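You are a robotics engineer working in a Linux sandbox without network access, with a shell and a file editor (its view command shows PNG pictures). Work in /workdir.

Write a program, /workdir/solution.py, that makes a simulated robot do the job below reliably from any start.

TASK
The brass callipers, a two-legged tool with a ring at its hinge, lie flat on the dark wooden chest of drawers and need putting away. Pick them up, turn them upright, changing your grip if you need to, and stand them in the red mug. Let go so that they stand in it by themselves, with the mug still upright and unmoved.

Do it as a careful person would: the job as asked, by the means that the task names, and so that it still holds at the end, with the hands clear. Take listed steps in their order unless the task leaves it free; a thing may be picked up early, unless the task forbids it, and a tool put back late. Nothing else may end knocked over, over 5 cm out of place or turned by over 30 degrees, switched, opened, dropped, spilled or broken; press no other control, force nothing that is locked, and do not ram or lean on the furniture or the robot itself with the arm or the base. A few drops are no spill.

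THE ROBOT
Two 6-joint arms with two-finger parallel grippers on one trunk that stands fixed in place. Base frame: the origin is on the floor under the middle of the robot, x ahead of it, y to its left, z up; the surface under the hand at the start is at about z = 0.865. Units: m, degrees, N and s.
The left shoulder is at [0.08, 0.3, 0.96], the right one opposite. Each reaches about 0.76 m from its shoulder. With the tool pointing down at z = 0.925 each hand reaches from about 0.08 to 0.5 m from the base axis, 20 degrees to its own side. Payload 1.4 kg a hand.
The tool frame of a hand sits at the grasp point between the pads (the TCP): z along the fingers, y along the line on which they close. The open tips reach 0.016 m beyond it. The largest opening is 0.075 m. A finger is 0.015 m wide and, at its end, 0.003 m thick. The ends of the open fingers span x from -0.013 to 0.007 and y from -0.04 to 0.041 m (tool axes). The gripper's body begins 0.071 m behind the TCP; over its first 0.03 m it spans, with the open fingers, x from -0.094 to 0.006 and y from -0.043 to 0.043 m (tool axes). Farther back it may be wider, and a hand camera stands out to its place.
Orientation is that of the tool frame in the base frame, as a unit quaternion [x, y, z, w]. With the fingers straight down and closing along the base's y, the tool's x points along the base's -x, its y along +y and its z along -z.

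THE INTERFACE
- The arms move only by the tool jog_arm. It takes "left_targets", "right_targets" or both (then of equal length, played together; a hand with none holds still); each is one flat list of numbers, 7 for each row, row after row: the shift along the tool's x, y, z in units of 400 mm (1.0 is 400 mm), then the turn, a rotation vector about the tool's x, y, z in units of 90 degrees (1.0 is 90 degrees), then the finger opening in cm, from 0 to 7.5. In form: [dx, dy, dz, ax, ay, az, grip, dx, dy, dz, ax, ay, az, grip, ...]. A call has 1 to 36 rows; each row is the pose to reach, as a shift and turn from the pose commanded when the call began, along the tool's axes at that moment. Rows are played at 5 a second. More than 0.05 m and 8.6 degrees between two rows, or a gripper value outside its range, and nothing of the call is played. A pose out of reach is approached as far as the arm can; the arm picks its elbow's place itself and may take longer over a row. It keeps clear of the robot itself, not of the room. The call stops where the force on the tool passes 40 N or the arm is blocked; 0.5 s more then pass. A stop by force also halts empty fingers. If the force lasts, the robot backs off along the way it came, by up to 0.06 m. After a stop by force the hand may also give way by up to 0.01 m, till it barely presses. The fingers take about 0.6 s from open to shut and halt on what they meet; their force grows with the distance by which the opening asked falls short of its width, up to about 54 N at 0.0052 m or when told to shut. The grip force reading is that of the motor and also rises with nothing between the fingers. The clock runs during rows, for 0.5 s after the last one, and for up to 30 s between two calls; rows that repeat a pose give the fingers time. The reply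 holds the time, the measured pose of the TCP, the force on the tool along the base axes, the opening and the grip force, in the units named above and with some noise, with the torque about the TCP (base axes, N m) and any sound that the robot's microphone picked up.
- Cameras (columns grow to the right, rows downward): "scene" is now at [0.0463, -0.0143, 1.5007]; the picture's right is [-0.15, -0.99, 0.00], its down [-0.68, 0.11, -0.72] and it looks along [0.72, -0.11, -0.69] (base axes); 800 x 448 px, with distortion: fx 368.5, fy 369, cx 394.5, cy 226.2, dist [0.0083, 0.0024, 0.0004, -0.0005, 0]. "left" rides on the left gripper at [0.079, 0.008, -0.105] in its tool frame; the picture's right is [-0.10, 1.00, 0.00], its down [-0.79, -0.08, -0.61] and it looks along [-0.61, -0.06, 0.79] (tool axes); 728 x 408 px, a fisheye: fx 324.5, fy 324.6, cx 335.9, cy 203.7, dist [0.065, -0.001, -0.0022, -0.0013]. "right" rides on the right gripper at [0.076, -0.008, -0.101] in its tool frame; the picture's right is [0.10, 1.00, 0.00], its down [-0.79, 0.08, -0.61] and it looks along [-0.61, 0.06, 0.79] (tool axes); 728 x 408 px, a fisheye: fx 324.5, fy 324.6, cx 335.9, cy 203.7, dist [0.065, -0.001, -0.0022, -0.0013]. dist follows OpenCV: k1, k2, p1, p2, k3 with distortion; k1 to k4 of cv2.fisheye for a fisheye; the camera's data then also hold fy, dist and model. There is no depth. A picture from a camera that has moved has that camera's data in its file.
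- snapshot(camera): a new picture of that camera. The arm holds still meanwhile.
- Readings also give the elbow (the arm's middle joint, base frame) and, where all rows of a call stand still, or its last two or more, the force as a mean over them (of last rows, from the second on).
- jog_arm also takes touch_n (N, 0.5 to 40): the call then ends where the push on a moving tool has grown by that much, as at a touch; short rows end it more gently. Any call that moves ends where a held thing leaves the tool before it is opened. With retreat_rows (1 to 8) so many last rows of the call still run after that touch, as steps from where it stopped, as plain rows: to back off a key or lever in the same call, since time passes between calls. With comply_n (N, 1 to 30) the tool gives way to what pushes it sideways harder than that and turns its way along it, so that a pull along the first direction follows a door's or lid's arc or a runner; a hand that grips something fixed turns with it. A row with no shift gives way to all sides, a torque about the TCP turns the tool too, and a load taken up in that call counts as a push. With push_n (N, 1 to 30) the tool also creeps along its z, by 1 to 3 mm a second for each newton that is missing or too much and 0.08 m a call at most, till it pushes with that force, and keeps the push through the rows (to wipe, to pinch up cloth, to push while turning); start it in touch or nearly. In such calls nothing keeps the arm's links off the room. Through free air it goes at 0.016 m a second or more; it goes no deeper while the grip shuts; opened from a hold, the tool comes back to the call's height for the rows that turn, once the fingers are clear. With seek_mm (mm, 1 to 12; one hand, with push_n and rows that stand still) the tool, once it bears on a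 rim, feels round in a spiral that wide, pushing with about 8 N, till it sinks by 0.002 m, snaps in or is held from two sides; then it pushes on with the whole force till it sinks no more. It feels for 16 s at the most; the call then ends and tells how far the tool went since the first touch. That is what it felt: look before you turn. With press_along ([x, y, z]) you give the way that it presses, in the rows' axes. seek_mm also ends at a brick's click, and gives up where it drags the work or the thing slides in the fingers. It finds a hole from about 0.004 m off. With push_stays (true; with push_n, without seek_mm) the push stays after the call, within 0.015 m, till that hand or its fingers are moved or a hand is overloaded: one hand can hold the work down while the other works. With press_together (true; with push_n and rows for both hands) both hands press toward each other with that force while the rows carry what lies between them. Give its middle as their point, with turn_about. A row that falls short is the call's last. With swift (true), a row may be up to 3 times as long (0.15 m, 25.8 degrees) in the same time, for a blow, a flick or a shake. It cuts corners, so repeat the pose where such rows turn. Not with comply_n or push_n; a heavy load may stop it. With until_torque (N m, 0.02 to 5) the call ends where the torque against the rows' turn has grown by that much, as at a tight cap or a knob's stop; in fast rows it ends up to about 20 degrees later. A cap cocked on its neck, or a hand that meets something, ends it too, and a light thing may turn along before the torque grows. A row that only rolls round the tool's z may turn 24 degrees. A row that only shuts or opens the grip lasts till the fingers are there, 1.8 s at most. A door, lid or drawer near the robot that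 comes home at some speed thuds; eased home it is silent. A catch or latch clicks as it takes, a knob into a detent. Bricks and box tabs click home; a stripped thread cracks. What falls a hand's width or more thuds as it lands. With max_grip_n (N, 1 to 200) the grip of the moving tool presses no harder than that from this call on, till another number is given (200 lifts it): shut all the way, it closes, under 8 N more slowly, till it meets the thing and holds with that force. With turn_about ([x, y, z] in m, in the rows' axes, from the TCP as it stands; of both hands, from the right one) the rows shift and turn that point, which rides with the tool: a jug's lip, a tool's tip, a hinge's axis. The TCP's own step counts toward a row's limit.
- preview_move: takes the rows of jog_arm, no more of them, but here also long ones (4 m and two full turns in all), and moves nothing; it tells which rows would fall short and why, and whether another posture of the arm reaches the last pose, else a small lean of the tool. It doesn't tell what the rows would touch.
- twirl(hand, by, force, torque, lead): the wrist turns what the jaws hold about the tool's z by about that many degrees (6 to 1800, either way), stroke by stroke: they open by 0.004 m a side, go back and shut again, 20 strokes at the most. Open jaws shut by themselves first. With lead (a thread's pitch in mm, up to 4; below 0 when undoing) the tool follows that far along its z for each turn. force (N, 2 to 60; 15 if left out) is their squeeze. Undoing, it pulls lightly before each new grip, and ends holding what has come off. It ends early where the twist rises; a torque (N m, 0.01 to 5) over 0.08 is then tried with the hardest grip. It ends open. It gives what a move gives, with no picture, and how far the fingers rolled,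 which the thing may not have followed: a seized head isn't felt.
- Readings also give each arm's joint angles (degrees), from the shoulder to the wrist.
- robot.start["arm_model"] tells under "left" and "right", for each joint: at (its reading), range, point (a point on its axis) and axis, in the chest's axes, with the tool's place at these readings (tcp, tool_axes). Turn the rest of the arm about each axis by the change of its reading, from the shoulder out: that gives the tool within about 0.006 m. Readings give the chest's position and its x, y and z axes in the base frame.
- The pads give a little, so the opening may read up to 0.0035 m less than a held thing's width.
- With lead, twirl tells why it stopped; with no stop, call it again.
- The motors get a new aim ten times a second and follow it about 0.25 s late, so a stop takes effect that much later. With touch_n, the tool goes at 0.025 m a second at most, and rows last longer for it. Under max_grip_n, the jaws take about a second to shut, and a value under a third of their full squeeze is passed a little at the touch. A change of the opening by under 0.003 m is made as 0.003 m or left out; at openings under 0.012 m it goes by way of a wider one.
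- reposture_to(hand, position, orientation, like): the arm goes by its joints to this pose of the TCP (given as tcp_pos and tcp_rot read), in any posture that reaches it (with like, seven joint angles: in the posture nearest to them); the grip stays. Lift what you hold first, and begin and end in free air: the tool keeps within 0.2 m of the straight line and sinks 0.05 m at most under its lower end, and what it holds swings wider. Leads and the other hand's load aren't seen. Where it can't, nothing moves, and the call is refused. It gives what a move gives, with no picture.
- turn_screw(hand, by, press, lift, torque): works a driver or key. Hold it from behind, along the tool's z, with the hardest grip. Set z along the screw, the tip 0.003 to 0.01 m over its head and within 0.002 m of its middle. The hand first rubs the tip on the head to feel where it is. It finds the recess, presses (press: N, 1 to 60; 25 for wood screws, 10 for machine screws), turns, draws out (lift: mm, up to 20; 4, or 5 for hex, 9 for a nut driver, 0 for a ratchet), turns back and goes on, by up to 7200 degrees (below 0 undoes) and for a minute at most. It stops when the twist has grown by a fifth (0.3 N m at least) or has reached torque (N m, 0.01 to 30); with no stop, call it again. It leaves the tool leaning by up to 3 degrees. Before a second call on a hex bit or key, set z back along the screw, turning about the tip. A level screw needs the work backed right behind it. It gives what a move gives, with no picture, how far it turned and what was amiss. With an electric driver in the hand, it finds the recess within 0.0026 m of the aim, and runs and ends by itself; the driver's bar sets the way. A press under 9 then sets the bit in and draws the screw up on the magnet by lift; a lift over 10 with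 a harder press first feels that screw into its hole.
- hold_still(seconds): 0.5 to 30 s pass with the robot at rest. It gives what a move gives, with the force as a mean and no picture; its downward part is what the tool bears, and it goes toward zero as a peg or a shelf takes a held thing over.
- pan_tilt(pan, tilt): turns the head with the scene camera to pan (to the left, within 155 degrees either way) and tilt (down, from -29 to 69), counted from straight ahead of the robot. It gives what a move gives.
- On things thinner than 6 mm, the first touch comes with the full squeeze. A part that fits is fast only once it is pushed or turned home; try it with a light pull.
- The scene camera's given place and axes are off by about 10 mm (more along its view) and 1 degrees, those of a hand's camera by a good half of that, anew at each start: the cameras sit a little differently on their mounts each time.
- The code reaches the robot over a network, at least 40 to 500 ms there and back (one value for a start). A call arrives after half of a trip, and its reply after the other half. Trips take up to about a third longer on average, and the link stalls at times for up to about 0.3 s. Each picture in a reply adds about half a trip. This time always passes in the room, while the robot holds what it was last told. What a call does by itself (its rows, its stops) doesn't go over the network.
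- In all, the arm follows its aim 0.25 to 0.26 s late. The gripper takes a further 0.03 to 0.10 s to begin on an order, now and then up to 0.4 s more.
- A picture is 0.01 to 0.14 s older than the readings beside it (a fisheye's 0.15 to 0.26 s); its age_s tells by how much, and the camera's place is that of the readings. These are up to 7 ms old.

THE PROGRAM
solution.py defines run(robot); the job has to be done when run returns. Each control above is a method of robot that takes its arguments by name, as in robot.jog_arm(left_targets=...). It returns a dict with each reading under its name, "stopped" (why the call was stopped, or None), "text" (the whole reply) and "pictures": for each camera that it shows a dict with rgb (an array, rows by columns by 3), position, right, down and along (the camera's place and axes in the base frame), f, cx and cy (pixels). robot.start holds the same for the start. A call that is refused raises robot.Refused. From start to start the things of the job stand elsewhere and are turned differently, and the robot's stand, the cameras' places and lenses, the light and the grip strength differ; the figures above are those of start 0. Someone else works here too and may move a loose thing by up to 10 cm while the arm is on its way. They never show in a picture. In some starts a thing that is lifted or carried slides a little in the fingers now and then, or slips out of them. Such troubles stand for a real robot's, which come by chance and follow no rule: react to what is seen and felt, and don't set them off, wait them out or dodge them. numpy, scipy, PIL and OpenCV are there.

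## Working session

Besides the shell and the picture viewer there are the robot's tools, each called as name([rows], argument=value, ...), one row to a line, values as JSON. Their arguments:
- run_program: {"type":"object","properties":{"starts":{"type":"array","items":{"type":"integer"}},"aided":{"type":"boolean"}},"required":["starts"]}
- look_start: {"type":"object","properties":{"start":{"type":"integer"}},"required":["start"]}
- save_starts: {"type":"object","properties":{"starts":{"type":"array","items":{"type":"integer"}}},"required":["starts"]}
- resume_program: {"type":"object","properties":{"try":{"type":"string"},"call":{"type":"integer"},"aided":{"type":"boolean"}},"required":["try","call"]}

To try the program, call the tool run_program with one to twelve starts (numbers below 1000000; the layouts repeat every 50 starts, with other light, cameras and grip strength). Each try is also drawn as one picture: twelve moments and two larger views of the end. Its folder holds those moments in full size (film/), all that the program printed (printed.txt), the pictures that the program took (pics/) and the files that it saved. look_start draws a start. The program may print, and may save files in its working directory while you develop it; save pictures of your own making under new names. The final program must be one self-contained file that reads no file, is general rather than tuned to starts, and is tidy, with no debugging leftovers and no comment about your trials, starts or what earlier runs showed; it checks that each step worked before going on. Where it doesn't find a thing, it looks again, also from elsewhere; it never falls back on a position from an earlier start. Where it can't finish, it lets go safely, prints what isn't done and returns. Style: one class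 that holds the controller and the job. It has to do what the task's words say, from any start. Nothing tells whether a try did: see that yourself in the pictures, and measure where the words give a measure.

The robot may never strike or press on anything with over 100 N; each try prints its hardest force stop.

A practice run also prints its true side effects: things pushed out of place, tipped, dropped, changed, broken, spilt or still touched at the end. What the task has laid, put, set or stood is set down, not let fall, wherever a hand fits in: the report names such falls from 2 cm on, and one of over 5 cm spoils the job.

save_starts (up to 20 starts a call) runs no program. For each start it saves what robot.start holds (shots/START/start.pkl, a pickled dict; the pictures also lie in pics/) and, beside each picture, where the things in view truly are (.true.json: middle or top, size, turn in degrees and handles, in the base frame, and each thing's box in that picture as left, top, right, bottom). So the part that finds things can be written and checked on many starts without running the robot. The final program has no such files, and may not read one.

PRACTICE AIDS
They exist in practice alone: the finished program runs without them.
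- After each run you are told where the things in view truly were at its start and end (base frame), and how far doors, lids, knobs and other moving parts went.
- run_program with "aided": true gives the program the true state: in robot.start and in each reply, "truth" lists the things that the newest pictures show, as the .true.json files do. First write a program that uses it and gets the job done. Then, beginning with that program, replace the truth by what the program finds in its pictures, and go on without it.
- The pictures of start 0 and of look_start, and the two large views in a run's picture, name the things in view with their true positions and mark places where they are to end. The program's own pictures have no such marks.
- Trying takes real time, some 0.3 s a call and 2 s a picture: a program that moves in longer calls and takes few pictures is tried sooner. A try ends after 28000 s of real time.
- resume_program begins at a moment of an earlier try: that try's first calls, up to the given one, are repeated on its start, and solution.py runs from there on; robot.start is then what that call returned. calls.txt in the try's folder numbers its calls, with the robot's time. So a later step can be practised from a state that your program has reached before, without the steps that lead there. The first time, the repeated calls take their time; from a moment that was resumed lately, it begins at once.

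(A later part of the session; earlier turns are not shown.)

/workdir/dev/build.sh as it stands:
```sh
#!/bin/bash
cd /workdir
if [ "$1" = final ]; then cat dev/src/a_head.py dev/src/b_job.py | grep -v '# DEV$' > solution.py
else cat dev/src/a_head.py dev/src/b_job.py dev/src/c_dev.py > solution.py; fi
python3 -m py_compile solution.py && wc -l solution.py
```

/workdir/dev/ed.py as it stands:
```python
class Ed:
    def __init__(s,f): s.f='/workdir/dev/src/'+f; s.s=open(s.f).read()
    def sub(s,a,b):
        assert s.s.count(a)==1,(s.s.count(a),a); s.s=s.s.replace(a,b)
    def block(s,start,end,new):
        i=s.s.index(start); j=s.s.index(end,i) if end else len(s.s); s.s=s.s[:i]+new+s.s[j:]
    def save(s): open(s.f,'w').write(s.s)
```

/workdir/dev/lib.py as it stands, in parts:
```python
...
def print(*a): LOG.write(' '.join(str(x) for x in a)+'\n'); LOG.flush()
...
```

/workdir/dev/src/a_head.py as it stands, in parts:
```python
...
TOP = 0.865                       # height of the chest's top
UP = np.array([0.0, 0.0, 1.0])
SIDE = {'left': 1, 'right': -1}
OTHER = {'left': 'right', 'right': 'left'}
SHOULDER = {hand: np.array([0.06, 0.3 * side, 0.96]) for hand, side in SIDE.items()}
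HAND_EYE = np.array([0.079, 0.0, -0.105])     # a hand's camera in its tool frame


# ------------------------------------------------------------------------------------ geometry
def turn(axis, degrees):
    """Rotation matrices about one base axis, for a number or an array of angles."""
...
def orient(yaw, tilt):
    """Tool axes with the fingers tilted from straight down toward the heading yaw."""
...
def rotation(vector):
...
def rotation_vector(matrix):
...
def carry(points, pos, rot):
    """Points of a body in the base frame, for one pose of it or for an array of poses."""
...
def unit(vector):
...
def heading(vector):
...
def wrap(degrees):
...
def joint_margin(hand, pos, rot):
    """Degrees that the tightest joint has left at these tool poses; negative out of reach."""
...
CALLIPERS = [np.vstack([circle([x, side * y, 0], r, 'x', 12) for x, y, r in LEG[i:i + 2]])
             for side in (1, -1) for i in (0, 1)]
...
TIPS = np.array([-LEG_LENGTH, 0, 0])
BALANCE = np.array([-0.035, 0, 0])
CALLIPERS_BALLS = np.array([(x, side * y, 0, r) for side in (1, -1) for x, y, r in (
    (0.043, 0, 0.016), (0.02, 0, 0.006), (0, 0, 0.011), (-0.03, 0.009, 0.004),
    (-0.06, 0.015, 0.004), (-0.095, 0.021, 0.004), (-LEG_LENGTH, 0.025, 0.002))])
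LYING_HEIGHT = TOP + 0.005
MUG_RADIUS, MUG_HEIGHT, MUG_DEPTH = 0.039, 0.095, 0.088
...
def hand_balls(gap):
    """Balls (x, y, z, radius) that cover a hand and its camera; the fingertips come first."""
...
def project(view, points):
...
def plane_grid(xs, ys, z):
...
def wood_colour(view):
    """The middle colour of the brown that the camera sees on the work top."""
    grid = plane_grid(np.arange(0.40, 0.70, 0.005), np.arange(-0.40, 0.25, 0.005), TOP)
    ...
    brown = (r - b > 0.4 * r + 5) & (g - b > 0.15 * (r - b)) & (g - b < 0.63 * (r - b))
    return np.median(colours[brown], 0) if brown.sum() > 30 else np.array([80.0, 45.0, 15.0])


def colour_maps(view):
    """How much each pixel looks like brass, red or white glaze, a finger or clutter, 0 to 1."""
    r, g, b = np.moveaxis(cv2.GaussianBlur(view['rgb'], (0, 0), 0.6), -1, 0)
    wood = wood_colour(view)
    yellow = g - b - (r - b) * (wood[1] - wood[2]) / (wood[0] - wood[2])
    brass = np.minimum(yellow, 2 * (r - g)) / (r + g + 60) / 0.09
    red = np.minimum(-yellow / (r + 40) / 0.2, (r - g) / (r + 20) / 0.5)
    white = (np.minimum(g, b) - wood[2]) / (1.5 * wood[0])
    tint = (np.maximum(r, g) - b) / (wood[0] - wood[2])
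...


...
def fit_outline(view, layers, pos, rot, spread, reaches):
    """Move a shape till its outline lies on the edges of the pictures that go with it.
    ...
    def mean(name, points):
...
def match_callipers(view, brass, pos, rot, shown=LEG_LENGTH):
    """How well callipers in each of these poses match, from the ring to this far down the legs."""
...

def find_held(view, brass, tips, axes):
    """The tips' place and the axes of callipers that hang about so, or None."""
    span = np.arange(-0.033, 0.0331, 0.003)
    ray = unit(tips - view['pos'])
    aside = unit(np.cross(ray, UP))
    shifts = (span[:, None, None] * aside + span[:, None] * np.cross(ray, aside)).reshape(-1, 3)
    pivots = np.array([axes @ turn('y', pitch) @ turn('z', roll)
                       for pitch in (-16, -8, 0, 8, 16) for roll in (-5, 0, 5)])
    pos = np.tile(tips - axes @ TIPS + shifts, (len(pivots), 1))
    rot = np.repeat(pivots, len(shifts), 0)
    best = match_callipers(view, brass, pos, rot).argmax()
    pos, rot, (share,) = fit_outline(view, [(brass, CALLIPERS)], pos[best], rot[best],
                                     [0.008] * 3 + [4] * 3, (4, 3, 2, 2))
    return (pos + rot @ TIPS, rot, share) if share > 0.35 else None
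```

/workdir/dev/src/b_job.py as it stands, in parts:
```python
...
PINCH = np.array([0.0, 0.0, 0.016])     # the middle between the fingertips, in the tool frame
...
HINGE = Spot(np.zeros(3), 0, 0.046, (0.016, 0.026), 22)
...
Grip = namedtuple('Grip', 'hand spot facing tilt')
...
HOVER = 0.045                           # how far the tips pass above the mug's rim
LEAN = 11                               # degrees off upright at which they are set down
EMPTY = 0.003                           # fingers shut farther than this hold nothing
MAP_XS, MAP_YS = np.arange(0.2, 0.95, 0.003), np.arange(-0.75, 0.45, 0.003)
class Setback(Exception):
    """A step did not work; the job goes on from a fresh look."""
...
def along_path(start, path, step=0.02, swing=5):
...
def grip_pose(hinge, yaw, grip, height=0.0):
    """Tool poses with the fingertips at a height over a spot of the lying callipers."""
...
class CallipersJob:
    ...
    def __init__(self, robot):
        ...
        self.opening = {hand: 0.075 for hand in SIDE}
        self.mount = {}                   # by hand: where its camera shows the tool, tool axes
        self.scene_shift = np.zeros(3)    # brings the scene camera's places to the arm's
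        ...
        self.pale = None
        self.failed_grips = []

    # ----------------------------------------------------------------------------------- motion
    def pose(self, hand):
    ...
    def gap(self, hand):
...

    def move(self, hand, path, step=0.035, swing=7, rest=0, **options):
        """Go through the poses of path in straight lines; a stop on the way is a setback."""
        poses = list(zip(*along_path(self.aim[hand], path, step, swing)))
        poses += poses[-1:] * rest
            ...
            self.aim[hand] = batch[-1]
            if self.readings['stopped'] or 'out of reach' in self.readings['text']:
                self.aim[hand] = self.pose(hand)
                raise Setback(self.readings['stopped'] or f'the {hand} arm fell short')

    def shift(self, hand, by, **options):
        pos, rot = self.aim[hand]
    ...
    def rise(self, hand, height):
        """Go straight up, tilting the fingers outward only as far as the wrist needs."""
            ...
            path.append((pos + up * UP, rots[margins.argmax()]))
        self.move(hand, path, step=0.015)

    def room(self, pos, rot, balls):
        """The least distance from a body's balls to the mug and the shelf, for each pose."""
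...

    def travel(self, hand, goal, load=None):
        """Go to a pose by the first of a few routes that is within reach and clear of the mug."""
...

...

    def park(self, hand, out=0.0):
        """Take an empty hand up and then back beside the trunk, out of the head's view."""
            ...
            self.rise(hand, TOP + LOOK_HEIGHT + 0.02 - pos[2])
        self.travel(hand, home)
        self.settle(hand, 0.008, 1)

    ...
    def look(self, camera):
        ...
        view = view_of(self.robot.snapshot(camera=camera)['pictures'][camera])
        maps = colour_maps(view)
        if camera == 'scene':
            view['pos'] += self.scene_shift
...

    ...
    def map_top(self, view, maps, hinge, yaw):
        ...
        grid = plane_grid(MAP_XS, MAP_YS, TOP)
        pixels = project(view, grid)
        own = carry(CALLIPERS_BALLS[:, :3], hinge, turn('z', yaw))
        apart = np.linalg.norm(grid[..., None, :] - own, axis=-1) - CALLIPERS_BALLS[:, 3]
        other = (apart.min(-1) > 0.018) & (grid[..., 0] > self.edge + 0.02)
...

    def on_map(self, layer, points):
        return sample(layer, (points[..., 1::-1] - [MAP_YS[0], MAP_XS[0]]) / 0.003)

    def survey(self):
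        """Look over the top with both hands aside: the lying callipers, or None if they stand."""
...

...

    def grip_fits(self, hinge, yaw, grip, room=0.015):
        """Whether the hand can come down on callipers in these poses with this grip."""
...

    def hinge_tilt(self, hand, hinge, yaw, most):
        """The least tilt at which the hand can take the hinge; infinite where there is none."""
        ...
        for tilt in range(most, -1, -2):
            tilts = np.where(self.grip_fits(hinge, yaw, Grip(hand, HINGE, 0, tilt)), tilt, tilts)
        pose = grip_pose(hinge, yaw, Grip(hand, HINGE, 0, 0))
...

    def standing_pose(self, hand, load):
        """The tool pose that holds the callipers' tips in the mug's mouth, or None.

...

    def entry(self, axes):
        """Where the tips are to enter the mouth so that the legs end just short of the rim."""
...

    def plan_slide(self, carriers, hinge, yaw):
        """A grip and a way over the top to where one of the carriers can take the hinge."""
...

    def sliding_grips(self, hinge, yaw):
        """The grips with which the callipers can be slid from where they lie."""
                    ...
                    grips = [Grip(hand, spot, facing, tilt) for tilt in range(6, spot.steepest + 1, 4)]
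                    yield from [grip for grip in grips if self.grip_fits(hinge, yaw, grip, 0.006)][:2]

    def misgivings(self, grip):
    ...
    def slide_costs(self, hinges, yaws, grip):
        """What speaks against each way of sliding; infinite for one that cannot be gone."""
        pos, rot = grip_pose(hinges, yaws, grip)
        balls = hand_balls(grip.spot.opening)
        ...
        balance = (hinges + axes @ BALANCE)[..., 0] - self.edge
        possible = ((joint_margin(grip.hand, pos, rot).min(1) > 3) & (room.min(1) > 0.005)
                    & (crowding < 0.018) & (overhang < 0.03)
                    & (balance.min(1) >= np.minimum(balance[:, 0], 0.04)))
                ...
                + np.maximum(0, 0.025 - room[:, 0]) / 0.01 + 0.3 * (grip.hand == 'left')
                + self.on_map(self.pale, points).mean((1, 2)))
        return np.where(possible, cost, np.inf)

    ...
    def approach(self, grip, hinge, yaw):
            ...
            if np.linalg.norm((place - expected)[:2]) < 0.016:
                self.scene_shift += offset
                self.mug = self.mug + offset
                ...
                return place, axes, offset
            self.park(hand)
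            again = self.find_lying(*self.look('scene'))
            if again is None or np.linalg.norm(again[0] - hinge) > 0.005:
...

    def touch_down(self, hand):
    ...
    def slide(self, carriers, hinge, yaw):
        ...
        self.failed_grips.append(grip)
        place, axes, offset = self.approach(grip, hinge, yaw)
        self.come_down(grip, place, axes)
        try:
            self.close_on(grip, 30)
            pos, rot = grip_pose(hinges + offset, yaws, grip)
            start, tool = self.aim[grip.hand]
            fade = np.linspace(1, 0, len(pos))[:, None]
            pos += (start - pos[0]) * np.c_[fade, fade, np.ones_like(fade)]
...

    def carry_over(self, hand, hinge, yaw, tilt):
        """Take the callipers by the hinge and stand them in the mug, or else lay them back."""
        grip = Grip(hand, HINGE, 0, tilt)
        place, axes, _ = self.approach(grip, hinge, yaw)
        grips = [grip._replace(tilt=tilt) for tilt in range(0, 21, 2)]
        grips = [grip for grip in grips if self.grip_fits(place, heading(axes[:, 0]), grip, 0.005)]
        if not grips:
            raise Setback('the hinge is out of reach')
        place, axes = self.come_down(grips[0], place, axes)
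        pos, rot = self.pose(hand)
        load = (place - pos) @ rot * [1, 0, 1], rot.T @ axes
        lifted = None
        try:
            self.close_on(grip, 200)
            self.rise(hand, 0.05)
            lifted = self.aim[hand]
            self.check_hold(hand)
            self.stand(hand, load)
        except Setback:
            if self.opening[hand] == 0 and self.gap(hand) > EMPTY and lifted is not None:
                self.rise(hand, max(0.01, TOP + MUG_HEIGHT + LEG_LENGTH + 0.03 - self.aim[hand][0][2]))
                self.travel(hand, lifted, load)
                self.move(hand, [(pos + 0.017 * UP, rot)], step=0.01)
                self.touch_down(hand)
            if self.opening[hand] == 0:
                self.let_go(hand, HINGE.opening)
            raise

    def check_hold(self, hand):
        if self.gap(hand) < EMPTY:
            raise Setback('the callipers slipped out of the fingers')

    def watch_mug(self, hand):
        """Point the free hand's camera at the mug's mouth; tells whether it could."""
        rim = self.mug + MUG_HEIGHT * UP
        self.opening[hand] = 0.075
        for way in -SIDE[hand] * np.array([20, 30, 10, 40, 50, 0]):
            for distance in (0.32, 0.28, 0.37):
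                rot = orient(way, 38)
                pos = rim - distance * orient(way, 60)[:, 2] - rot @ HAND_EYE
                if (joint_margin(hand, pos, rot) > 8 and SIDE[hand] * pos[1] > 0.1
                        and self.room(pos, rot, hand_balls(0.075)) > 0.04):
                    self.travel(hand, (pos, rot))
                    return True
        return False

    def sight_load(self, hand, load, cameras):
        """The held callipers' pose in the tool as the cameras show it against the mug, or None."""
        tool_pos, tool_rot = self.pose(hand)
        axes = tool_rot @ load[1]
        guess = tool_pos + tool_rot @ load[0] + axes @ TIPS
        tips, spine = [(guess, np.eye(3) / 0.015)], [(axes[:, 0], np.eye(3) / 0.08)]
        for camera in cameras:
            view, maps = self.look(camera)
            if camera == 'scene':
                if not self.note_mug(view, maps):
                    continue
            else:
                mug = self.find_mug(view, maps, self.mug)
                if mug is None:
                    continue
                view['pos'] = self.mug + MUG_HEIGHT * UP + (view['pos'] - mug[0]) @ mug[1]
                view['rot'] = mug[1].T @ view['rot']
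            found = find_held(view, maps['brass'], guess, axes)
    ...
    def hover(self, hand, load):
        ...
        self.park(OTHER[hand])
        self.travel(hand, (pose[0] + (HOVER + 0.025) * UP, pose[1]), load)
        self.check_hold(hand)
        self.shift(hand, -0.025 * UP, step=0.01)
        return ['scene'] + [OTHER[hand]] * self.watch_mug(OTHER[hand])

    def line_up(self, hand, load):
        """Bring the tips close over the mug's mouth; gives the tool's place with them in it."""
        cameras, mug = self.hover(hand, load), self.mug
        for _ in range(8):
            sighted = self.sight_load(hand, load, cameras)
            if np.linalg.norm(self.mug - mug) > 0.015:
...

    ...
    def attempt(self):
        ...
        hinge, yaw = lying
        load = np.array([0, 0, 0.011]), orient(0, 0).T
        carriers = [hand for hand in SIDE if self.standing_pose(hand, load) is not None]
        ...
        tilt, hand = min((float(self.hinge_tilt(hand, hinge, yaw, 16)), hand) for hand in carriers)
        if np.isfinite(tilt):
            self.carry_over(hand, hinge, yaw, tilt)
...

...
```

View /workdir/dev/z.png

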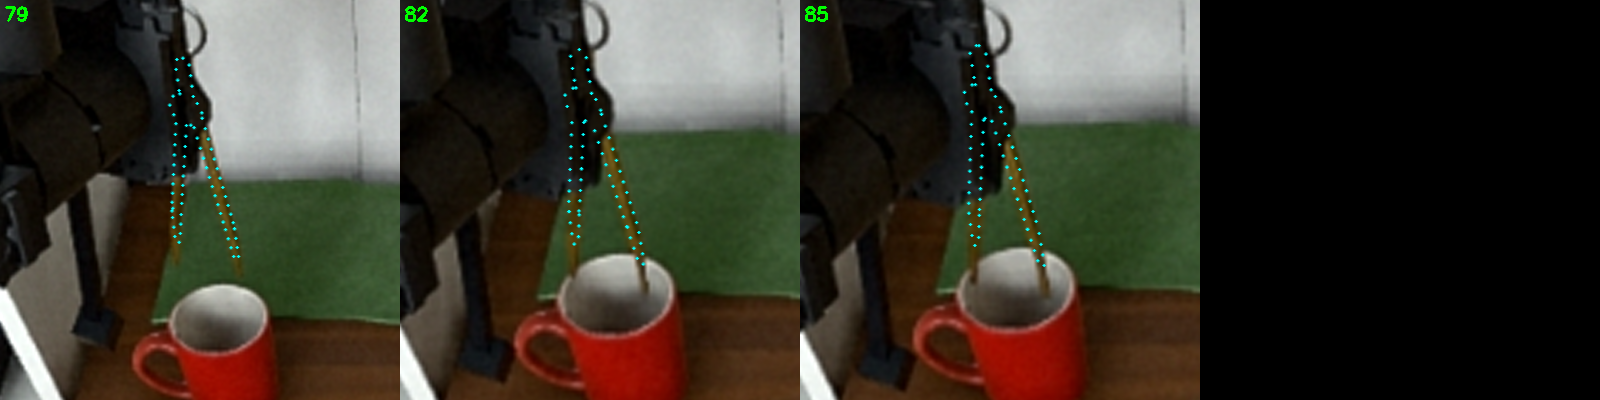

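```bash
cd /workdir; python3 - <<'E'
import sys; sys.path.insert(0,'dev')
from ed import Ed
e=Ed('a_head.py')
e.sub('''"""The middle colour of the brown that the camera sees on the work top."""''','''"""The middle colour of the brown that the camera sees on the work top, or None."""''')
e.sub("if brown.sum() > 30 else np.array([80.0, 45.0, 15.0])","if brown.sum() > 300 else None")
e.sub("def colour_maps(view):","def colour_maps(view, wood):")
e.sub("    wood = wood_colour(view)\n","")
e.block("def find_held",None,'''def find_held(view, brass, tips, axes):
    """The tips' place and the axes of callipers that hang about so, or None."""
    span = np.arange(-0.026, 0.0261, 0.002)
    ray = unit(tips - view['pos'])
    aside = unit(np.cross(ray, UP))
    shifts = (span[:, None, None] * aside + span[:, None] * np.cross(ray, aside)).reshape(-1, 3)
    turns = np.array([axes @ turn('y', pitch) @ turn('z', roll)
                      for pitch, roll in product((-3, 0, 3), repeat=2)])
    rot = np.repeat(turns, len(shifts), 0)
    pos = tips + np.tile(shifts, (len(turns), 1)) - rot @ TIPS
    best = match_callipers(view, brass, pos, rot).argmax()
    pos, rot, (share,) = fit_outline(view, [(brass, CALLIPERS)], pos[best], rot[best],
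                                     [0.006] * 3 + [2] * 3, (4, 3, 2, 2))
    return (pos + rot @ TIPS, rot, share) if share > 0.35 else None


def find_gripped(view, brass, hinge, axes):
    """The pose of callipers that may have shifted in the fingers, from the hand's own camera."""
    pos, rot = [], []
    for pitch, roll in product(range(-40, 41, 4), range(-24, 25, 3)):
        for along, deep in product(np.arange(-0.024, 0.0121, 0.004), (-0.005, 0, 0.005)):
            pos.append(hinge + axes @ [along, 0, deep])
            rot.append(axes @ TURNS[pitch, roll])
    pos, rot = np.array(pos), np.array(rot)
    best = match_callipers(view, brass, pos, rot, 0.06).argmax()
    pos, rot, (share,) = fit_outline(view, [(brass, CALLIPERS)], pos[best], rot[best],
                                     [0.004] * 3 + [5] * 3, (12, 9, 6, 4, 2))
    return (pos, rot, share) if share > 0.2 else None


TURNS = {(p, r): turn('z', r) @ turn('y', p) for p, r in product(range(-40, 41, 4), range(-24, 25, 3))}
''')
e.save()
e=Ed('b_job.py')
e.sub("        maps = colour_maps(view)\n",'''        wood = wood_colour(view)
        if wood is not None:
            self.wood[camera] = wood
        maps = colour_maps(view, self.wood[camera])
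''')
e.sub("        self.mount = {} ","        self.wood = dict.fromkeys(('scene', *SIDE), (80.0, 45.0, 15.0))\n        self.mount = {} ")
e.sub("        self.failed_grips = []\n","        self.map_origin = None\n        self.failed_grips = []\n")
e.sub("(points[..., 1::-1] - [MAP_YS[0], MAP_XS[0]]) / 0.003","(points - self.map_origin)[..., 1::-1] / 0.003")
e.sub("        pixels = project(view, grid)\n        own","        pixels = project(view, grid)\n        self.map_origin = grid[0, 0]\n        own")
e.block("                self.scene_shift += offset","            self.park(hand)\n            again",'''                self.shift_scene(offset)
                return place, axes, offset
''')
e.sub("    def survey(",'''    def shift_scene(self, offset):
        """Move all that the head has seen, and will see, to where a hand finds it."""
        self.scene_shift = self.scene_shift + offset
        self.map_origin = self.map_origin + offset
        self.mug = self.mug + offset
        self.columns[:, :2] += offset[:2]
        self.shelf = self.shelf + offset[:2]
        self.edge += offset[0]

    def survey(''')
e.block("    def standing_pose","    def entry",'''    def standing_pose(self, hand, load, slack=2):
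        """The tool pose that holds the callipers' tips in the mug's mouth, or None.

        They lean a little away from the hand, so that they have only a short way to the rim,
        and so far that the fingers never point above level.
        """
        least_lean = np.degrees(np.arctan2(load[1][2, 0], -load[1][0, 0]))
        ways = heading(self.mug - SHOULDER[hand]) - SIDE[hand] * np.array(ASIDES)
        for least_room, lean, way in product((0.025, 0.015, 0.006), (11, 7, 3), ways):
            axes = turn('z', way) @ turn('y', max(lean, least_lean) - 90)
            rot = axes @ load[1].T
            pos = self.entry(axes) - rot @ (load[0] + load[1] @ TIPS)
            ends = pos + np.outer([-MUG_DEPTH, HOVER], UP)
            if (joint_margin(hand, ends, rot).min() > slack
                    and self.room(ends[0], rot, hand_balls(0.05)[4:]) > least_room):
                return pos, rot
        return None

    def carriers(self):
        """For each hand that can reach the mug, the most tilt with which it may take the hinge."""
        most = {}
        for hand, tilt in product(SIDE, (20, 16, 12, 8, 4)):
            rot = orient(0, tilt)
            if hand not in most and self.standing_pose(hand, (PINCH + 0.005 * rot[2], rot.T), 12):
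                most[hand] = tilt
        return most

''')
e.sub("LEAN = 11                               # degrees off upright at which they are set down\n","ASIDES = (0, 8, -8, 16, -16, 25, 35, 45, -25)   # how far the hand may turn from its arm at the mug\n")
e.block("    def plan_slide","    def sliding_grips",'''    def slide_goals(self, carriers, hinge, yaw):
        """Free places and headings for the callipers, each with its cost.

        First those where a carrier can take the hinge, then those that lead toward them.
        """
        steps = np.arange(-0.24, 0.241, 0.015)
        dx, dy, spin = (a.ravel() for a in np.meshgrid(steps, steps, np.arange(-100, 101, 10)))
        goals, yaws = hinge + np.c_[dx, dy, 0 * dx], yaw + spin
        points = carry(CALLIPERS_BALLS[:, :3], goals, turn('z', yaws))
        free = (self.on_map(self.clutter, points) - CALLIPERS_BALLS[:, 3]).min(-1)
        inside = points[..., 0].min(-1) - self.edge
        balance = np.minimum(goals[:, 0], (goals + turn('z', yaws) @ BALANCE)[:, 0]) - self.edge
        good = (free > 0.006) & (inside > -0.025) & (balance > 0.045)
        goals, yaws = goals[good], yaws[good]
        costs = (np.maximum(0, 0.02 - free[good]) / 0.015 + np.maximum(0, 0.01 - inside[good]) / 0.03
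                 + np.linalg.norm(goals - hinge, axis=1) / 0.2 + abs(yaws - yaw) / 90)
        taking, nearing = np.full((2, len(goals)), np.inf)
        for hand, most in carriers.items():
            out = (goals - SHOULDER[hand]) * [1, 1, 0]
            reach, askew = np.linalg.norm(out, axis=1), abs(wrap(yaws - heading(out)))
            near = reach < 0.55
            tilts = np.full((2, len(goals)), np.inf)
            tilts[:, near] = [self.hinge_tilt(hand, goals[near] + slack * unit(out[near]), yaws[near], most)
                              for slack in (0, 0.018)]
            taking = np.minimum(taking, np.maximum(0, tilts.max(0) - 10) / 5 + (askew / 70) ** 2)
            nearing = np.minimum(nearing, np.maximum(0, reach - 0.46) / 0.02 + askew / 15)
        for total in (costs + taking, costs + nearing):
            order = np.argsort(total)[:min(500, np.isfinite(total).sum())]
            yield goals[order], yaws[order], total[order]

    def plan_slide(self, carriers, hinge, yaw, like=None):
        """A grip and a way over the top toward where a carrier can take the hinge."""
        grips = [grip for grip in self.sliding_grips(hinge, yaw)
                 if like is None or (grip.hand, grip.facing) == (like.hand, like.facing)]
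        for goals, yaws, costs in self.slide_goals(carriers, hinge, yaw):
            plans = []
            for grip, pull in product(grips, (0.0, 0.03, 0.06)) if len(goals) else []:
                hinges, headings = self.slide_ways(hinge, yaw, goals, yaws, grip, pull)
                total = costs + self.slide_costs(hinges, headings, grip) + self.misgivings(grip)
                best = total.argmin()
                plans.append((total[best], grip, hinges[best], headings[best]))
            plan = min(plans, key=lambda plan: plan[0], default=(np.inf,))
            if np.isfinite(plan[0]):
                self.log('plan', plan[0], (plan[1].hand, plan[1].spot.place, plan[1].facing, plan[1].tilt), plan[2][[0, 3, -1], :2], plan[3][[0, -1]], 'edge', self.edge)  # DEV
                return plan[1:]
        raise Setback('no way to bring the callipers within reach')

''')
e.sub("if self.grip_fits(hinge, yaw, grip, 0.006)][:2]","if self.grip_fits(hinge, yaw, grip, 0.006)][:3:2]")
e.sub('''        possible = ((joint_margin(grip.hand, pos, rot).min(1) > 3) & (room.min(1) > 0.005)
''','''        margin = joint_margin(grip.hand, pos, rot).min(1)
        possible = ((margin > 3) & (room.min(1) > 0.005)
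''')
e.sub("+ self.on_map(self.pale, points).mean((1, 2)))","+ np.maximum(0, 7 - margin) / 5 + self.on_map(self.pale, points).mean((1, 2)))")
e.sub('''        place, axes, offset = self.approach(grip, hinge, yaw)
        self.come_down(grip, place, axes)
''','''        place, axes, offset = self.approach(grip, hinge, yaw)
        hinges = hinges + offset
        if np.linalg.norm(offset) > 0.007:
            grip, hinges, yaws = self.plan_slide(carriers, hinge + offset, yaw, grip)
            self.opening[grip.hand] = grip.spot.opening
        self.come_down(grip, place, axes)
''')
e.sub("grip_pose(hinges + offset, yaws, grip)","grip_pose(hinges, yaws, grip)")
e.block("    def carry_over","    def check_hold",'''    def carry_over(self, hand, hinge, yaw, tilt):
        """Take the callipers by the hinge and stand them in the mug, or else lay them back."""
        grip = Grip(hand, HINGE, 0, tilt)
        place, axes, _ = self.approach(grip, hinge, yaw)
        tilt = self.hinge_tilt(hand, place, heading(axes[:, 0]), self.carriers().get(hand, 0), 0.005)
        if not np.isfinite(tilt):
            raise Setback('the hinge is out of reach')
        place, axes = self.come_down(grip._replace(tilt=tilt), place, axes)
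        taken = pos, rot = self.pose(hand)
        load = (place - pos) @ rot * [1, 0, 1], rot.T @ axes
        try:
            self.close_on(grip, 200)
            self.rise(hand, 0.05)
            self.stand(hand, load)
        except Setback as setback:
            self.log('TROUBLE', setback)  # DEV
            self.lay_back(hand, taken, load)
            raise

    def lay_back(self, hand, taken, load):
        """End a carry that went wrong: what is still held goes back to where it was taken."""
        if self.opening[hand] > 0:
            return
        if self.gap(hand) > EMPTY and self.pose(hand)[0][2] > taken[0][2] + 0.01:
            pos, rot = self.pose(hand)
            tips = pos + rot @ (load[0] + load[1] @ TIPS) - self.mug - MUG_HEIGHT * UP
            if np.linalg.norm(tips[:2]) < 0.06 and tips[2] < 0.03:
                self.move(hand, [(pos + (0.04 - tips[2]) * UP, rot)], step=0.01, exact=False)
            self.travel(hand, (taken[0] + 0.025 * UP, taken[1]), load, exact=False)
            self.touch_down(hand)
        self.let_go(hand, HINGE.opening)

''')
e.sub("def hinge_tilt(self, hand, hinge, yaw, most):","def hinge_tilt(self, hand, hinge, yaw, most, room=0.015):")
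e.sub("            tilts = np.where(self.grip_fits(hinge, yaw, Grip(hand, HINGE, 0, tilt)), tilt, tilts)","            fits = self.grip_fits(hinge, yaw, Grip(hand, HINGE, 0, tilt), room)\n            tilts = np.where(fits, tilt, tilts)")
e.sub("def grip_fits(self, hinge, yaw, grip, room=0.015):","def grip_fits(self, hinge, yaw, grip, room):")
e.sub('''    def move(self, hand, path, step=0.035, swing=7, rest=0, **options):
        """Go through the poses of path in straight lines; a stop on the way is a setback."""
''','''    def move(self, hand, path, step=0.035, swing=7, rest=0, exact=True, **options):
        """Go through the poses of path in straight lines.

        A stop on the way is a setback; if exact, so is a pose that is out of reach.
        """
''')
e.sub('''            if self.readings['stopped'] or 'out of reach' in self.readings['text']:
                self.aim[hand] = self.pose(hand)
                raise Setback(self.readings['stopped'] or f'the {hand} arm fell short')
''','''            if self.readings['stopped'] or 'out of reach' in self.readings['text']:
                self.aim[hand] = self.pose(hand)
                if self.readings['stopped'] or exact:
                    raise Setback(self.readings['stopped'] or f'the {hand} arm fell short')
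''')
e.sub("        self.move(hand, path, step=0.015)\n\n    def room","        self.move(hand, path, step=0.015, exact=False)\n\n    def room")
e.block("    def travel","    def park",'''    def travel(self, hand, goal, load=None, exact=True):
        """Go to a pose by the first of a few routes that is within reach and clear of things."""
        start = self.aim[hand]
        balls = hand_balls(self.opening[hand])
        if load is not None:
            balls = np.vstack([balls, np.c_[carry(CALLIPERS_BALLS[:, :3], *load),
                                            CALLIPERS_BALLS[:, 3]]])

        def drawn_in(pose, up, back, straighten=0.0):
            out = (pose[0] - SHOULDER[hand]) * [1, 1, 0]
            easy = orient(heading(out), max(25, np.degrees(np.arccos(-pose[1][2, 2]))))
            rot = rotation(straighten * rotation_vector(easy @ pose[1].T)) @ pose[1]
            return pose[0] + up * UP - back * unit(out), rot

        detours = [(0.05, 0.02), (0.02, 0.07), (0.10, 0.05), (0.07, 0.12), (0.15, 0.10),
                   (0.06, 0.04, 0.5), (0.10, 0.05, 1), (0.15, 0.10, 1)]
        firsts, lasts = ([[]] + [[drawn_in(pose, *detour)] for detour in detours] for pose in (start, goal))
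        best, best_rating = None, -0.015 if exact else -np.inf
        for first, last in sorted(product(firsts, lasts), key=lambda pair: len(pair[0] + pair[1])):
            route = first + last + [goal]
            pos, rot = along_path(start, route)
            least = min(3, joint_margin(hand, *start), joint_margin(hand, *goal)) - 0.5
            rating = min(0, joint_margin(hand, pos, rot).min() - least) / 100
            if self.shelf is not None:
                ends = min(0.035, self.room(*start, balls), self.room(*goal, balls))
                rating += min(0, self.room(pos, rot, balls).min() - ends + 0.002)
            lowest = (carry(balls[:, :3], pos, rot)[..., 2] - balls[:, 3]).min(-1)
            rating += min(0, lowest.min() - min(lowest[0], lowest[-1], TOP + 0.04) + 0.003)
            if rating > best_rating:
                best, best_rating = route, rating
            if rating == 0:
                break
        if best is None:
            raise Setback(f'no clear way for the {hand} hand')
        self.move(hand, best, exact=exact)

''')
e.sub("        self.travel(hand, home)\n","        self.travel(hand, home, exact=False)\n")
e.block("    def watch_mug","    def sight_load",'''    def watch_mug(self, hand):
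        """Point the free hand's camera at the mug's mouth from aside; tells whether it could."""
        rim = self.mug + MUG_HEIGHT * UP
        self.opening[hand] = 0.075
        balls = hand_balls(0.075)
        other = self.aim[OTHER[hand]]
        others = carry(balls[:, :3], *other)
        for aside, distance in product((65, 55, 75, 85, 45, 95), (0.32, 0.36, 0.28)):
            way = heading(other[1][:, 2]) - SIDE[hand] * aside
            rot = orient(way, 38)
            pos = rim - distance * orient(way, 60)[:, 2] - rot @ HAND_EYE
            centres = carry(balls[:, :3], pos, rot)
            apart = np.linalg.norm(centres[:, None] - others, axis=-1) - balls[:, 3] - balls[:, 3:]
            off_sight = np.linalg.norm(np.cross(centres - rim, unit(HEAD_EYE - rim)), axis=-1)
            if (joint_margin(hand, pos, rot) > 8 and self.room(pos, rot, balls) > 0.04
                    and apart.min() > 0.05 and (off_sight - balls[:, 3]).min() > 0.035):
                self.travel(hand, (pos, rot))
                return True
        return False

    def feel_load(self, hand, load):
        """The callipers' pose in the fingers now, from the hand's own camera."""
        self.check_hold(hand)
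        view, maps = self.look(hand)
        pos, rot = self.pose(hand)
        found = find_gripped(view, maps['brass'], pos + rot @ load[0], rot @ load[1])
        self.log('gripped', found and ((found[0] - pos) @ rot - load[0], rotation_vector(rot.T @ found[1] @ load[1].T), found[2]))  # DEV
        self.keep('fit', (hand, view['pos'], view['rot'], *(found or (pos, rot))[:2], None))  # DEV
        return load if found is None else ((found[0] - pos) @ rot, rot.T @ found[1])

''')
e.sub('''        self.travel(hand, (pose[0] + (HOVER + 0.025) * UP, pose[1]), load)
        self.check_hold(hand)
        self.shift(hand, -0.025 * UP, step=0.01)
''','''        self.travel(hand, (pose[0] + HOVER * UP, pose[1]), load)
        self.check_hold(hand)
''')
e.sub('''        cameras, mug = self.hover(hand, load), self.mug
        for _ in range(8):
''','''        load = self.feel_load(hand, load)
        cameras, mug = self.hover(hand, load), self.mug
        for _ in range(8):
            load = self.feel_load(hand, load)
''')
e.block("        load = np.array([0, 0, 0.011])","        if np.isfinite(tilt)",'''        carriers = self.carriers()
        if not carriers:
            raise Setback('the mug is out of reach')
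        tilt, hand = min((float(self.hinge_tilt(hand, hinge, yaw, most)), hand)
                         for hand, most in carriers.items())
''')
e.save()
e=Ed('a_head.py'); e.sub("     # a hand's camera in its tool frame\n","     # a hand's camera in its tool frame\nHEAD_EYE = np.array([0.05, 0.0, 1.5])         # about where the scene camera is\n"); e.save()
E
dev/build.sh
cat > dev/sim.py <<'E'
# kinematic dry run of the job's logic on made-up layouts (perfect arm and perception)
import os; os.environ['OMP_NUM_THREADS']=os.environ['OPENBLAS_NUM_THREADS']='1'
import sys,time,pickle,types,io,contextlib
exec(open('/workdir/dev/src/a_head.py').read()+open('/workdir/dev/src/b_job.py').read())
class Fake:
    class Refused(Exception): pass
    def __init__(s,w):
        s.w=w; s.p={h:(np.array([0.306,0.3*k,0.885]),orient(0,0)) for h,k in SIDE.items()}; s.gap={h:0.075 for h in SIDE}; s.held=None; s.start=s.read(''); s.worst=1
    def read(s,text):
        r={'stopped':None,'text':text,'head pan, tilt':(0,55)}
        for h in SIDE:
            p,R=s.p[h]; p=p.copy(); p[2]+=max(0,TOP-(p+R@PINCH)[2])
            if s.held and s.held[0]==h:
                t=p+R@(s.held[1]+s.held[2]@TIPS)
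                if (R@s.held[2])[2,0]>0.8 and np.linalg.norm(t[:2]-s.w['mug'][:2])<0.03: p[2]+=max(0,TOP+0.007-t[2])
            r[h+'_tcp_pos']=p; r[h+'_tcp_rot']=Rotation.from_matrix(R).as_quat(); r[h+'_finger_gap']=s.gap[h]
        return r
    def jog_arm(s,max_grip_n=None,**kw):
        (k,rows),=kw.items(); h=k.split('_')[0]; p0,R0=s.p[h]; text=''
        for row in np.reshape(rows,(-1,7)):
            p,R=p0+R0@row[:3]*0.4,R0@rotation(row[3:6]*90)
            if joint_margin(h,p,R)<-1: text='out of reach'
            s.p[h]=p,R
        r=s.read(text); p=r[h+'_tcp_pos']; w=s.w
        if row[6]==0 and not s.held:
            s.held=(h,(w['hinge']-p)@R,R.T@w['axes']); s.gap[h]=0.021 if np.linalg.norm((p+R@PINCH-w['hinge'])[:2])<0.012 else 0.008
        if s.held and s.held[0]==h:
            w['hinge'],w['axes']=p+R@s.held[1],R@s.held[2]
            if row[6]>0: s.held=None
        if row[6]>0: s.gap[h]=row[6]/100
        return s.read(text)
    def pan_tilt(s,**k): return s.read('')
class Dry(CallipersJob):
    notes=[]
    def log(s,*a):
        if a[0]=='plan': s.notes.append('%s %s f%d t%d ->%s yaw %.0f (%.1f)'%(a[2][0][0],(a[2][1][:2]*1000).round().astype(int).tolist(),a[2][2],a[2][3],(a[3][-1]).round(2).tolist(),a[4][1],a[1]))
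    def keep(s,*a): pass
    def look(s,c): return None,{'white':None}
    def note_mug(s,*a):
        w=s.robot.w; s.mug=w['mug']; ways=turn('z',w['handle']+np.array([-10,0,10]))[:,:2,0]
        s.columns=np.array([[*s.mug[:2],MUG_RADIUS,TOP+MUG_HEIGHT]]+[[*(s.mug[:2]+way*o),0.013,TOP+0.087] for way in ways for o in (0.05,0.065)]); return True
    def stands_in_mug(s,*a): return s.robot.w['axes'][2,0]>0.8
    def find_lying(s,*a):
        w=s.robot.w; return None if s.stands_in_mug() else (np.r_[w['hinge'][:2],LYING_HEIGHT],heading(w['axes'][:,0]))
    def map_top(s,*a):
        w=s.robot.w; g=plane_grid(MAP_XS,MAP_YS,TOP); s.map_origin=g[0,0]; u,v=g[...,0]-w['cx'],g[...,1]-w['cy']
        t=((abs(u+0.08)<0.014)&(v<-0.105)&(v>-0.22))|(np.hypot(u+0.08,v+0.25)<0.05)|(np.hypot(u+0.09,v+0.4)<0.05)|(np.hypot(g[...,0]-s.mug[0],g[...,1]-s.mug[1])<0.04)|((u>0.055)&(v>-0.01))|(u>0.26)|(v>0.31)
        own=carry(CALLIPERS_BALLS[:,:3],w['hinge'],w['axes']); t&=(np.linalg.norm(g[...,None,:]-own,axis=-1)-CALLIPERS_BALLS[:,3]).min(-1)>0.018
        s.clutter=ndimage.distance_transform_edt(~t)*0.003; s.pale=0*s.clutter
    def inspect(s,*a): w=s.robot.w; return w['hinge'].copy(),w['axes']
    follow=inspect
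    def feel_load(s,hand,load): return load
    def sight_load(s,hand,load,cameras):
        s.notes.append('%s lean %.0f grip %.0f %s'%(hand,np.degrees(np.arcsin((s.pose(hand)[1]@load[1])[2,2])),np.degrees(np.arcsin(load[1][2,0])),'' if len(cameras)>1 else 'NOWATCH')) if 'lean' not in s.notes[-1] else 0
        return load
def world(seed,mode):
    g=np.random.default_rng(seed); cx,cy=g.choice([0.523,0.573,0.623]),g.choice([-0.02,-0.07,-0.12])
    while True:
        mug=np.array([cx+g.uniform(-0.175,-0.01),cy+g.uniform(0.076,0.246),TOP]); hinge=np.array([cx+0.0345,cy,LYING_HEIGHT]); yaw=0.; handle=g.uniform(0,360)
        d=turn('z',g.uniform(0,360))[:,0]*g.uniform(0.04,0.1)
        if mode=='cal': hinge+=d; yaw=g.uniform(-20,20)
        if mode=='mug': mug+=d
        if mode=='drop': hinge[:2]=cx+g.uniform(-0.19,0.03),cy+g.uniform(-0.08,0.2); yaw=g.uniform(-180,180)
        pts=carry(CALLIPERS_BALLS[:,:3],hinge,turn('z',yaw)); hd=mug+turn('z',handle)[:,0]*0.065
        if (np.linalg.norm((pts-mug)[:,:2],axis=1)-CALLIPERS_BALLS[:,3]).min()>0.05 and np.linalg.norm((pts-hd)[:,:2],axis=1).min()>0.025 and mug[0]>cx-0.18 and mug[1]<cy+0.26 and pts[:,0].min()>cx-0.23 and not ((abs(pts[:,0]-cx+0.08)<0.025)&(pts[:,1]<cy-0.095)).any(): break
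    return dict(cx=cx,cy=cy,mug=mug,hinge=hinge,axes=turn('z',yaw),handle=handle)
if __name__=='__main__':
  mode=sys.argv[1]
  for seed in eval(sys.argv[2]):
    w=world(seed,mode); d='%d c(%.2f,%.2f) mug(%.2f,%.2f,%.0f) cal(%.2f,%.2f,%.0f)'%(seed,w['cx'],w['cy'],*w['mug'][:2],w['handle'],*w['hinge'][:2],heading(w['axes'][:,0]))
    front_edge=lambda v:w['cx']-0.22; shelf_corner=lambda *a:np.array([w['cx']-0.09,w['cy']+0.305])
    j=Dry(Fake(w)); j.notes=['']; o=io.StringIO(); t0=time.time()
    with contextlib.redirect_stdout(o): j.run()
    out=o.getvalue().strip().split('\n'); ok=out[-1].startswith('The callipers stand')
    print('ok  ' if ok and len(out)==1 else 'OK* ' if ok else 'FAIL',d,' | '.join(j.notes),sorted(set(x[9:] for x in out[:-1])) or '','%.0fs'%(time.time()-t0),flush=True)
E
cat > dev/sim2.sh <<'E'
#!/bin/bash
cd /workdir; python3 dev/sim.py $1 "range($2,$3,2)" > /tmp/a.txt 2>&1 & python3 dev/sim.py $1 "range($2+1,$3,2)" > /tmp/b.txt 2>&1; wait; cat /tmp/a.txt /tmp/b.txt > /tmp/sim_$1.txt
E
chmod +x dev/sim2.sh; dev/sim2.sh base 0 24; cat /tmp/sim_base.txt
```

```text
1250 solution.py
ok   0 c(0.62,-0.07) mug(0.49,0.01,6) cal(0.66,-0.07,0)  | r [-90, -20] f0 t22 ->[0.52, -0.14] yaw 0 (2.8) | right lean 11 grip 8   2s
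ok   2 c(0.62,-0.02) mug(0.50,0.19,33) cal(0.66,-0.02,0)  | r [-90, -20] f0 t26 ->[0.49, -0.09] yaw 60 (3.3) | right lean 11 grip 6   4s
ok   4 c(0.62,-0.12) mug(0.53,0.12,29) cal(0.66,-0.12,0)  | r [-90, -20] f0 t18 ->[0.54, -0.19] yaw 0 (1.9) | right lean 11 grip 8   4s
ok   6 c(0.57,-0.07) mug(0.45,0.07,135) cal(0.61,-0.07,0)  | r [-90, -20] f0 t14 ->[0.5, -0.11] yaw 0 (1.1) | right lean 11 grip 6   5s
ok   8 c(0.62,-0.02) mug(0.61,0.11,284) cal(0.66,-0.02,0)  | r [-90, -20] f0 t26 ->[0.49, -0.09] yaw 60 (3.3) | right lean 11 grip 6   4s
ok   10 c(0.62,-0.12) mug(0.48,0.10,54) cal(0.66,-0.12,0)  | r [-90, -20] f0 t18 ->[0.54, -0.19] yaw 0 (1.9) | right lean 11 grip 8   4s
ok   12 c(0.57,-0.02) mug(0.55,0.09,65) cal(0.61,-0.02,0)  | r [-90, -20] f0 t18 ->[0.49, -0.08] yaw 0 (1.6) | right lean 11 grip 6   8s
ok   14 c(0.52,-0.12) mug(0.41,0.08,310) cal(0.56,-0.12,0)  | right lean 18 grip 18   0s
ok   16 c(0.57,-0.07) mug(0.47,0.02,125) cal(0.61,-0.07,0)  | r [-90, -20] f0 t14 ->[0.5, -0.11] yaw 0 (1.1) | right lean 11 grip 6   2s
ok   18 c(0.62,-0.07) mug(0.57,0.05,30) cal(0.66,-0.07,0)  | r [-90, -20] f0 t22 ->[0.52, -0.14] yaw 0 (2.8) | right lean 11 grip 8   4s
ok   20 c(0.62,-0.02) mug(0.52,0.08,188) cal(0.66,-0.02,0)  | r [-90, -20] f0 t26 ->[0.49, -0.09] yaw 60 (3.3) | right lean 11 grip 6   2s
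ok   22 c(0.62,-0.07) mug(0.48,0.02,235) cal(0.66,-0.07,0)  | r [-90, -20] f0 t22 ->[0.52, -0.14] yaw 10 (2.8) | right lean 11 grip 8   2s
ok   1 c(0.57,-0.07) mug(0.55,0.03,342) cal(0.61,-0.07,0)  | r [-90, -20] f0 t14 ->[0.5, -0.11] yaw 0 (1.1) | right lean 11 grip 6   6s
ok   3 c(0.62,-0.02) mug(0.49,0.19,210) cal(0.66,-0.02,0)  | r [-90, -20] f0 t26 ->[0.49, -0.09] yaw 60 (3.3) | right lean 11 grip 6   4s
ok   5 c(0.62,-0.12) mug(0.58,0.04,103) cal(0.66,-0.12,0)  | r [-90, -20] f0 t18 ->[0.54, -0.19] yaw 0 (1.9) | right lean 11 grip 8   4s
ok   7 c(0.62,-0.07) mug(0.60,0.14,81) cal(0.66,-0.07,0)  | r [-90, -20] f0 t22 ->[0.52, -0.14] yaw 0 (2.8) | right lean 11 grip 8   4s
ok   9 c(0.57,-0.12) mug(0.45,0.06,280) cal(0.61,-0.12,0)  | r [-75, -18] f0 t10 ->[0.52, -0.15] yaw 0 (0.9) | right lean 11 grip 6   5s
ok   11 c(0.52,-0.02) mug(0.43,0.16,10) cal(0.56,-0.02,0)  | r [-90, -20] f0 t6 ->[0.48, -0.08] yaw 0 (0.8) | right lean 11 grip 6   7s
ok   13 c(0.62,-0.12) mug(0.59,0.09,94) cal(0.66,-0.12,0)  | r [-90, -20] f0 t18 ->[0.54, -0.19] yaw 0 (1.9) | right lean 11 grip 8   5s
ok   15 c(0.62,-0.12) mug(0.58,0.01,16) cal(0.66,-0.12,0)  | r [-90, -20] f0 t18 ->[0.54, -0.19] yaw 0 (1.9) | right lean 11 grip 8   4s
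ok   17 c(0.62,-0.12) mug(0.47,0.05,133) cal(0.66,-0.12,0)  | r [-90, -20] f0 t18 ->[0.54, -0.19] yaw 0 (1.9) | right lean 11 grip 8   4s
ok   19 c(0.57,-0.07) mug(0.55,0.05,22) cal(0.61,-0.07,0)  | r [-90, -20] f0 t14 ->[0.5, -0.11] yaw 0 (1.1) | right lean 11 grip 6   6s
ok   21 c(0.52,-0.12) mug(0.45,0.08,32) cal(0.56,-0.12,0)  | right lean 18 grip 18   0s
ok   23 c(0.52,-0.12) mug(0.45,-0.02,41) cal(0.56,-0.12,0)  | right lean 18 grip 18   0s
```

```bash
cd /workdir; ls; ls dev dev/src runs | head -120; wc -l dev/src/*
```

```text
__pycache__
dev
log.txt
pics
runs
shots
solution.py
start0
dev:
b_job_v1.py
build.sh
cam.py
e1.py
e2.py
e3.py
e4.py
e5.py
ed.py
fits.py
kin.py
lib.py
m0.png
m1.png
m2.png
mont.py
p1.py
show.sh
sim.py
sim2.sh
src
summ.py
t1.py
t2.py
t3.py
t4.py
t5.py
t6.py
v1.py
v10.py
v2.py
v3.py
v4.py
v5.py
v6.py
v7.py
v8.py
v9.py
z.png
z2.png

dev/src:
a_head.py
b_job.py
c_dev.py

runs:
003_start0
004_start4
005_start4
006_start4
007_start3
007_start4
007_start5
008_start4
009_start0
010_start0
011_start0
011_start2
011_start4
011_start8
012_start2
012_start4
012_start8
  408 dev/src/a_head.py
  800 dev/src/b_job.py
   42 dev/src/c_dev.py
 1250 total
```

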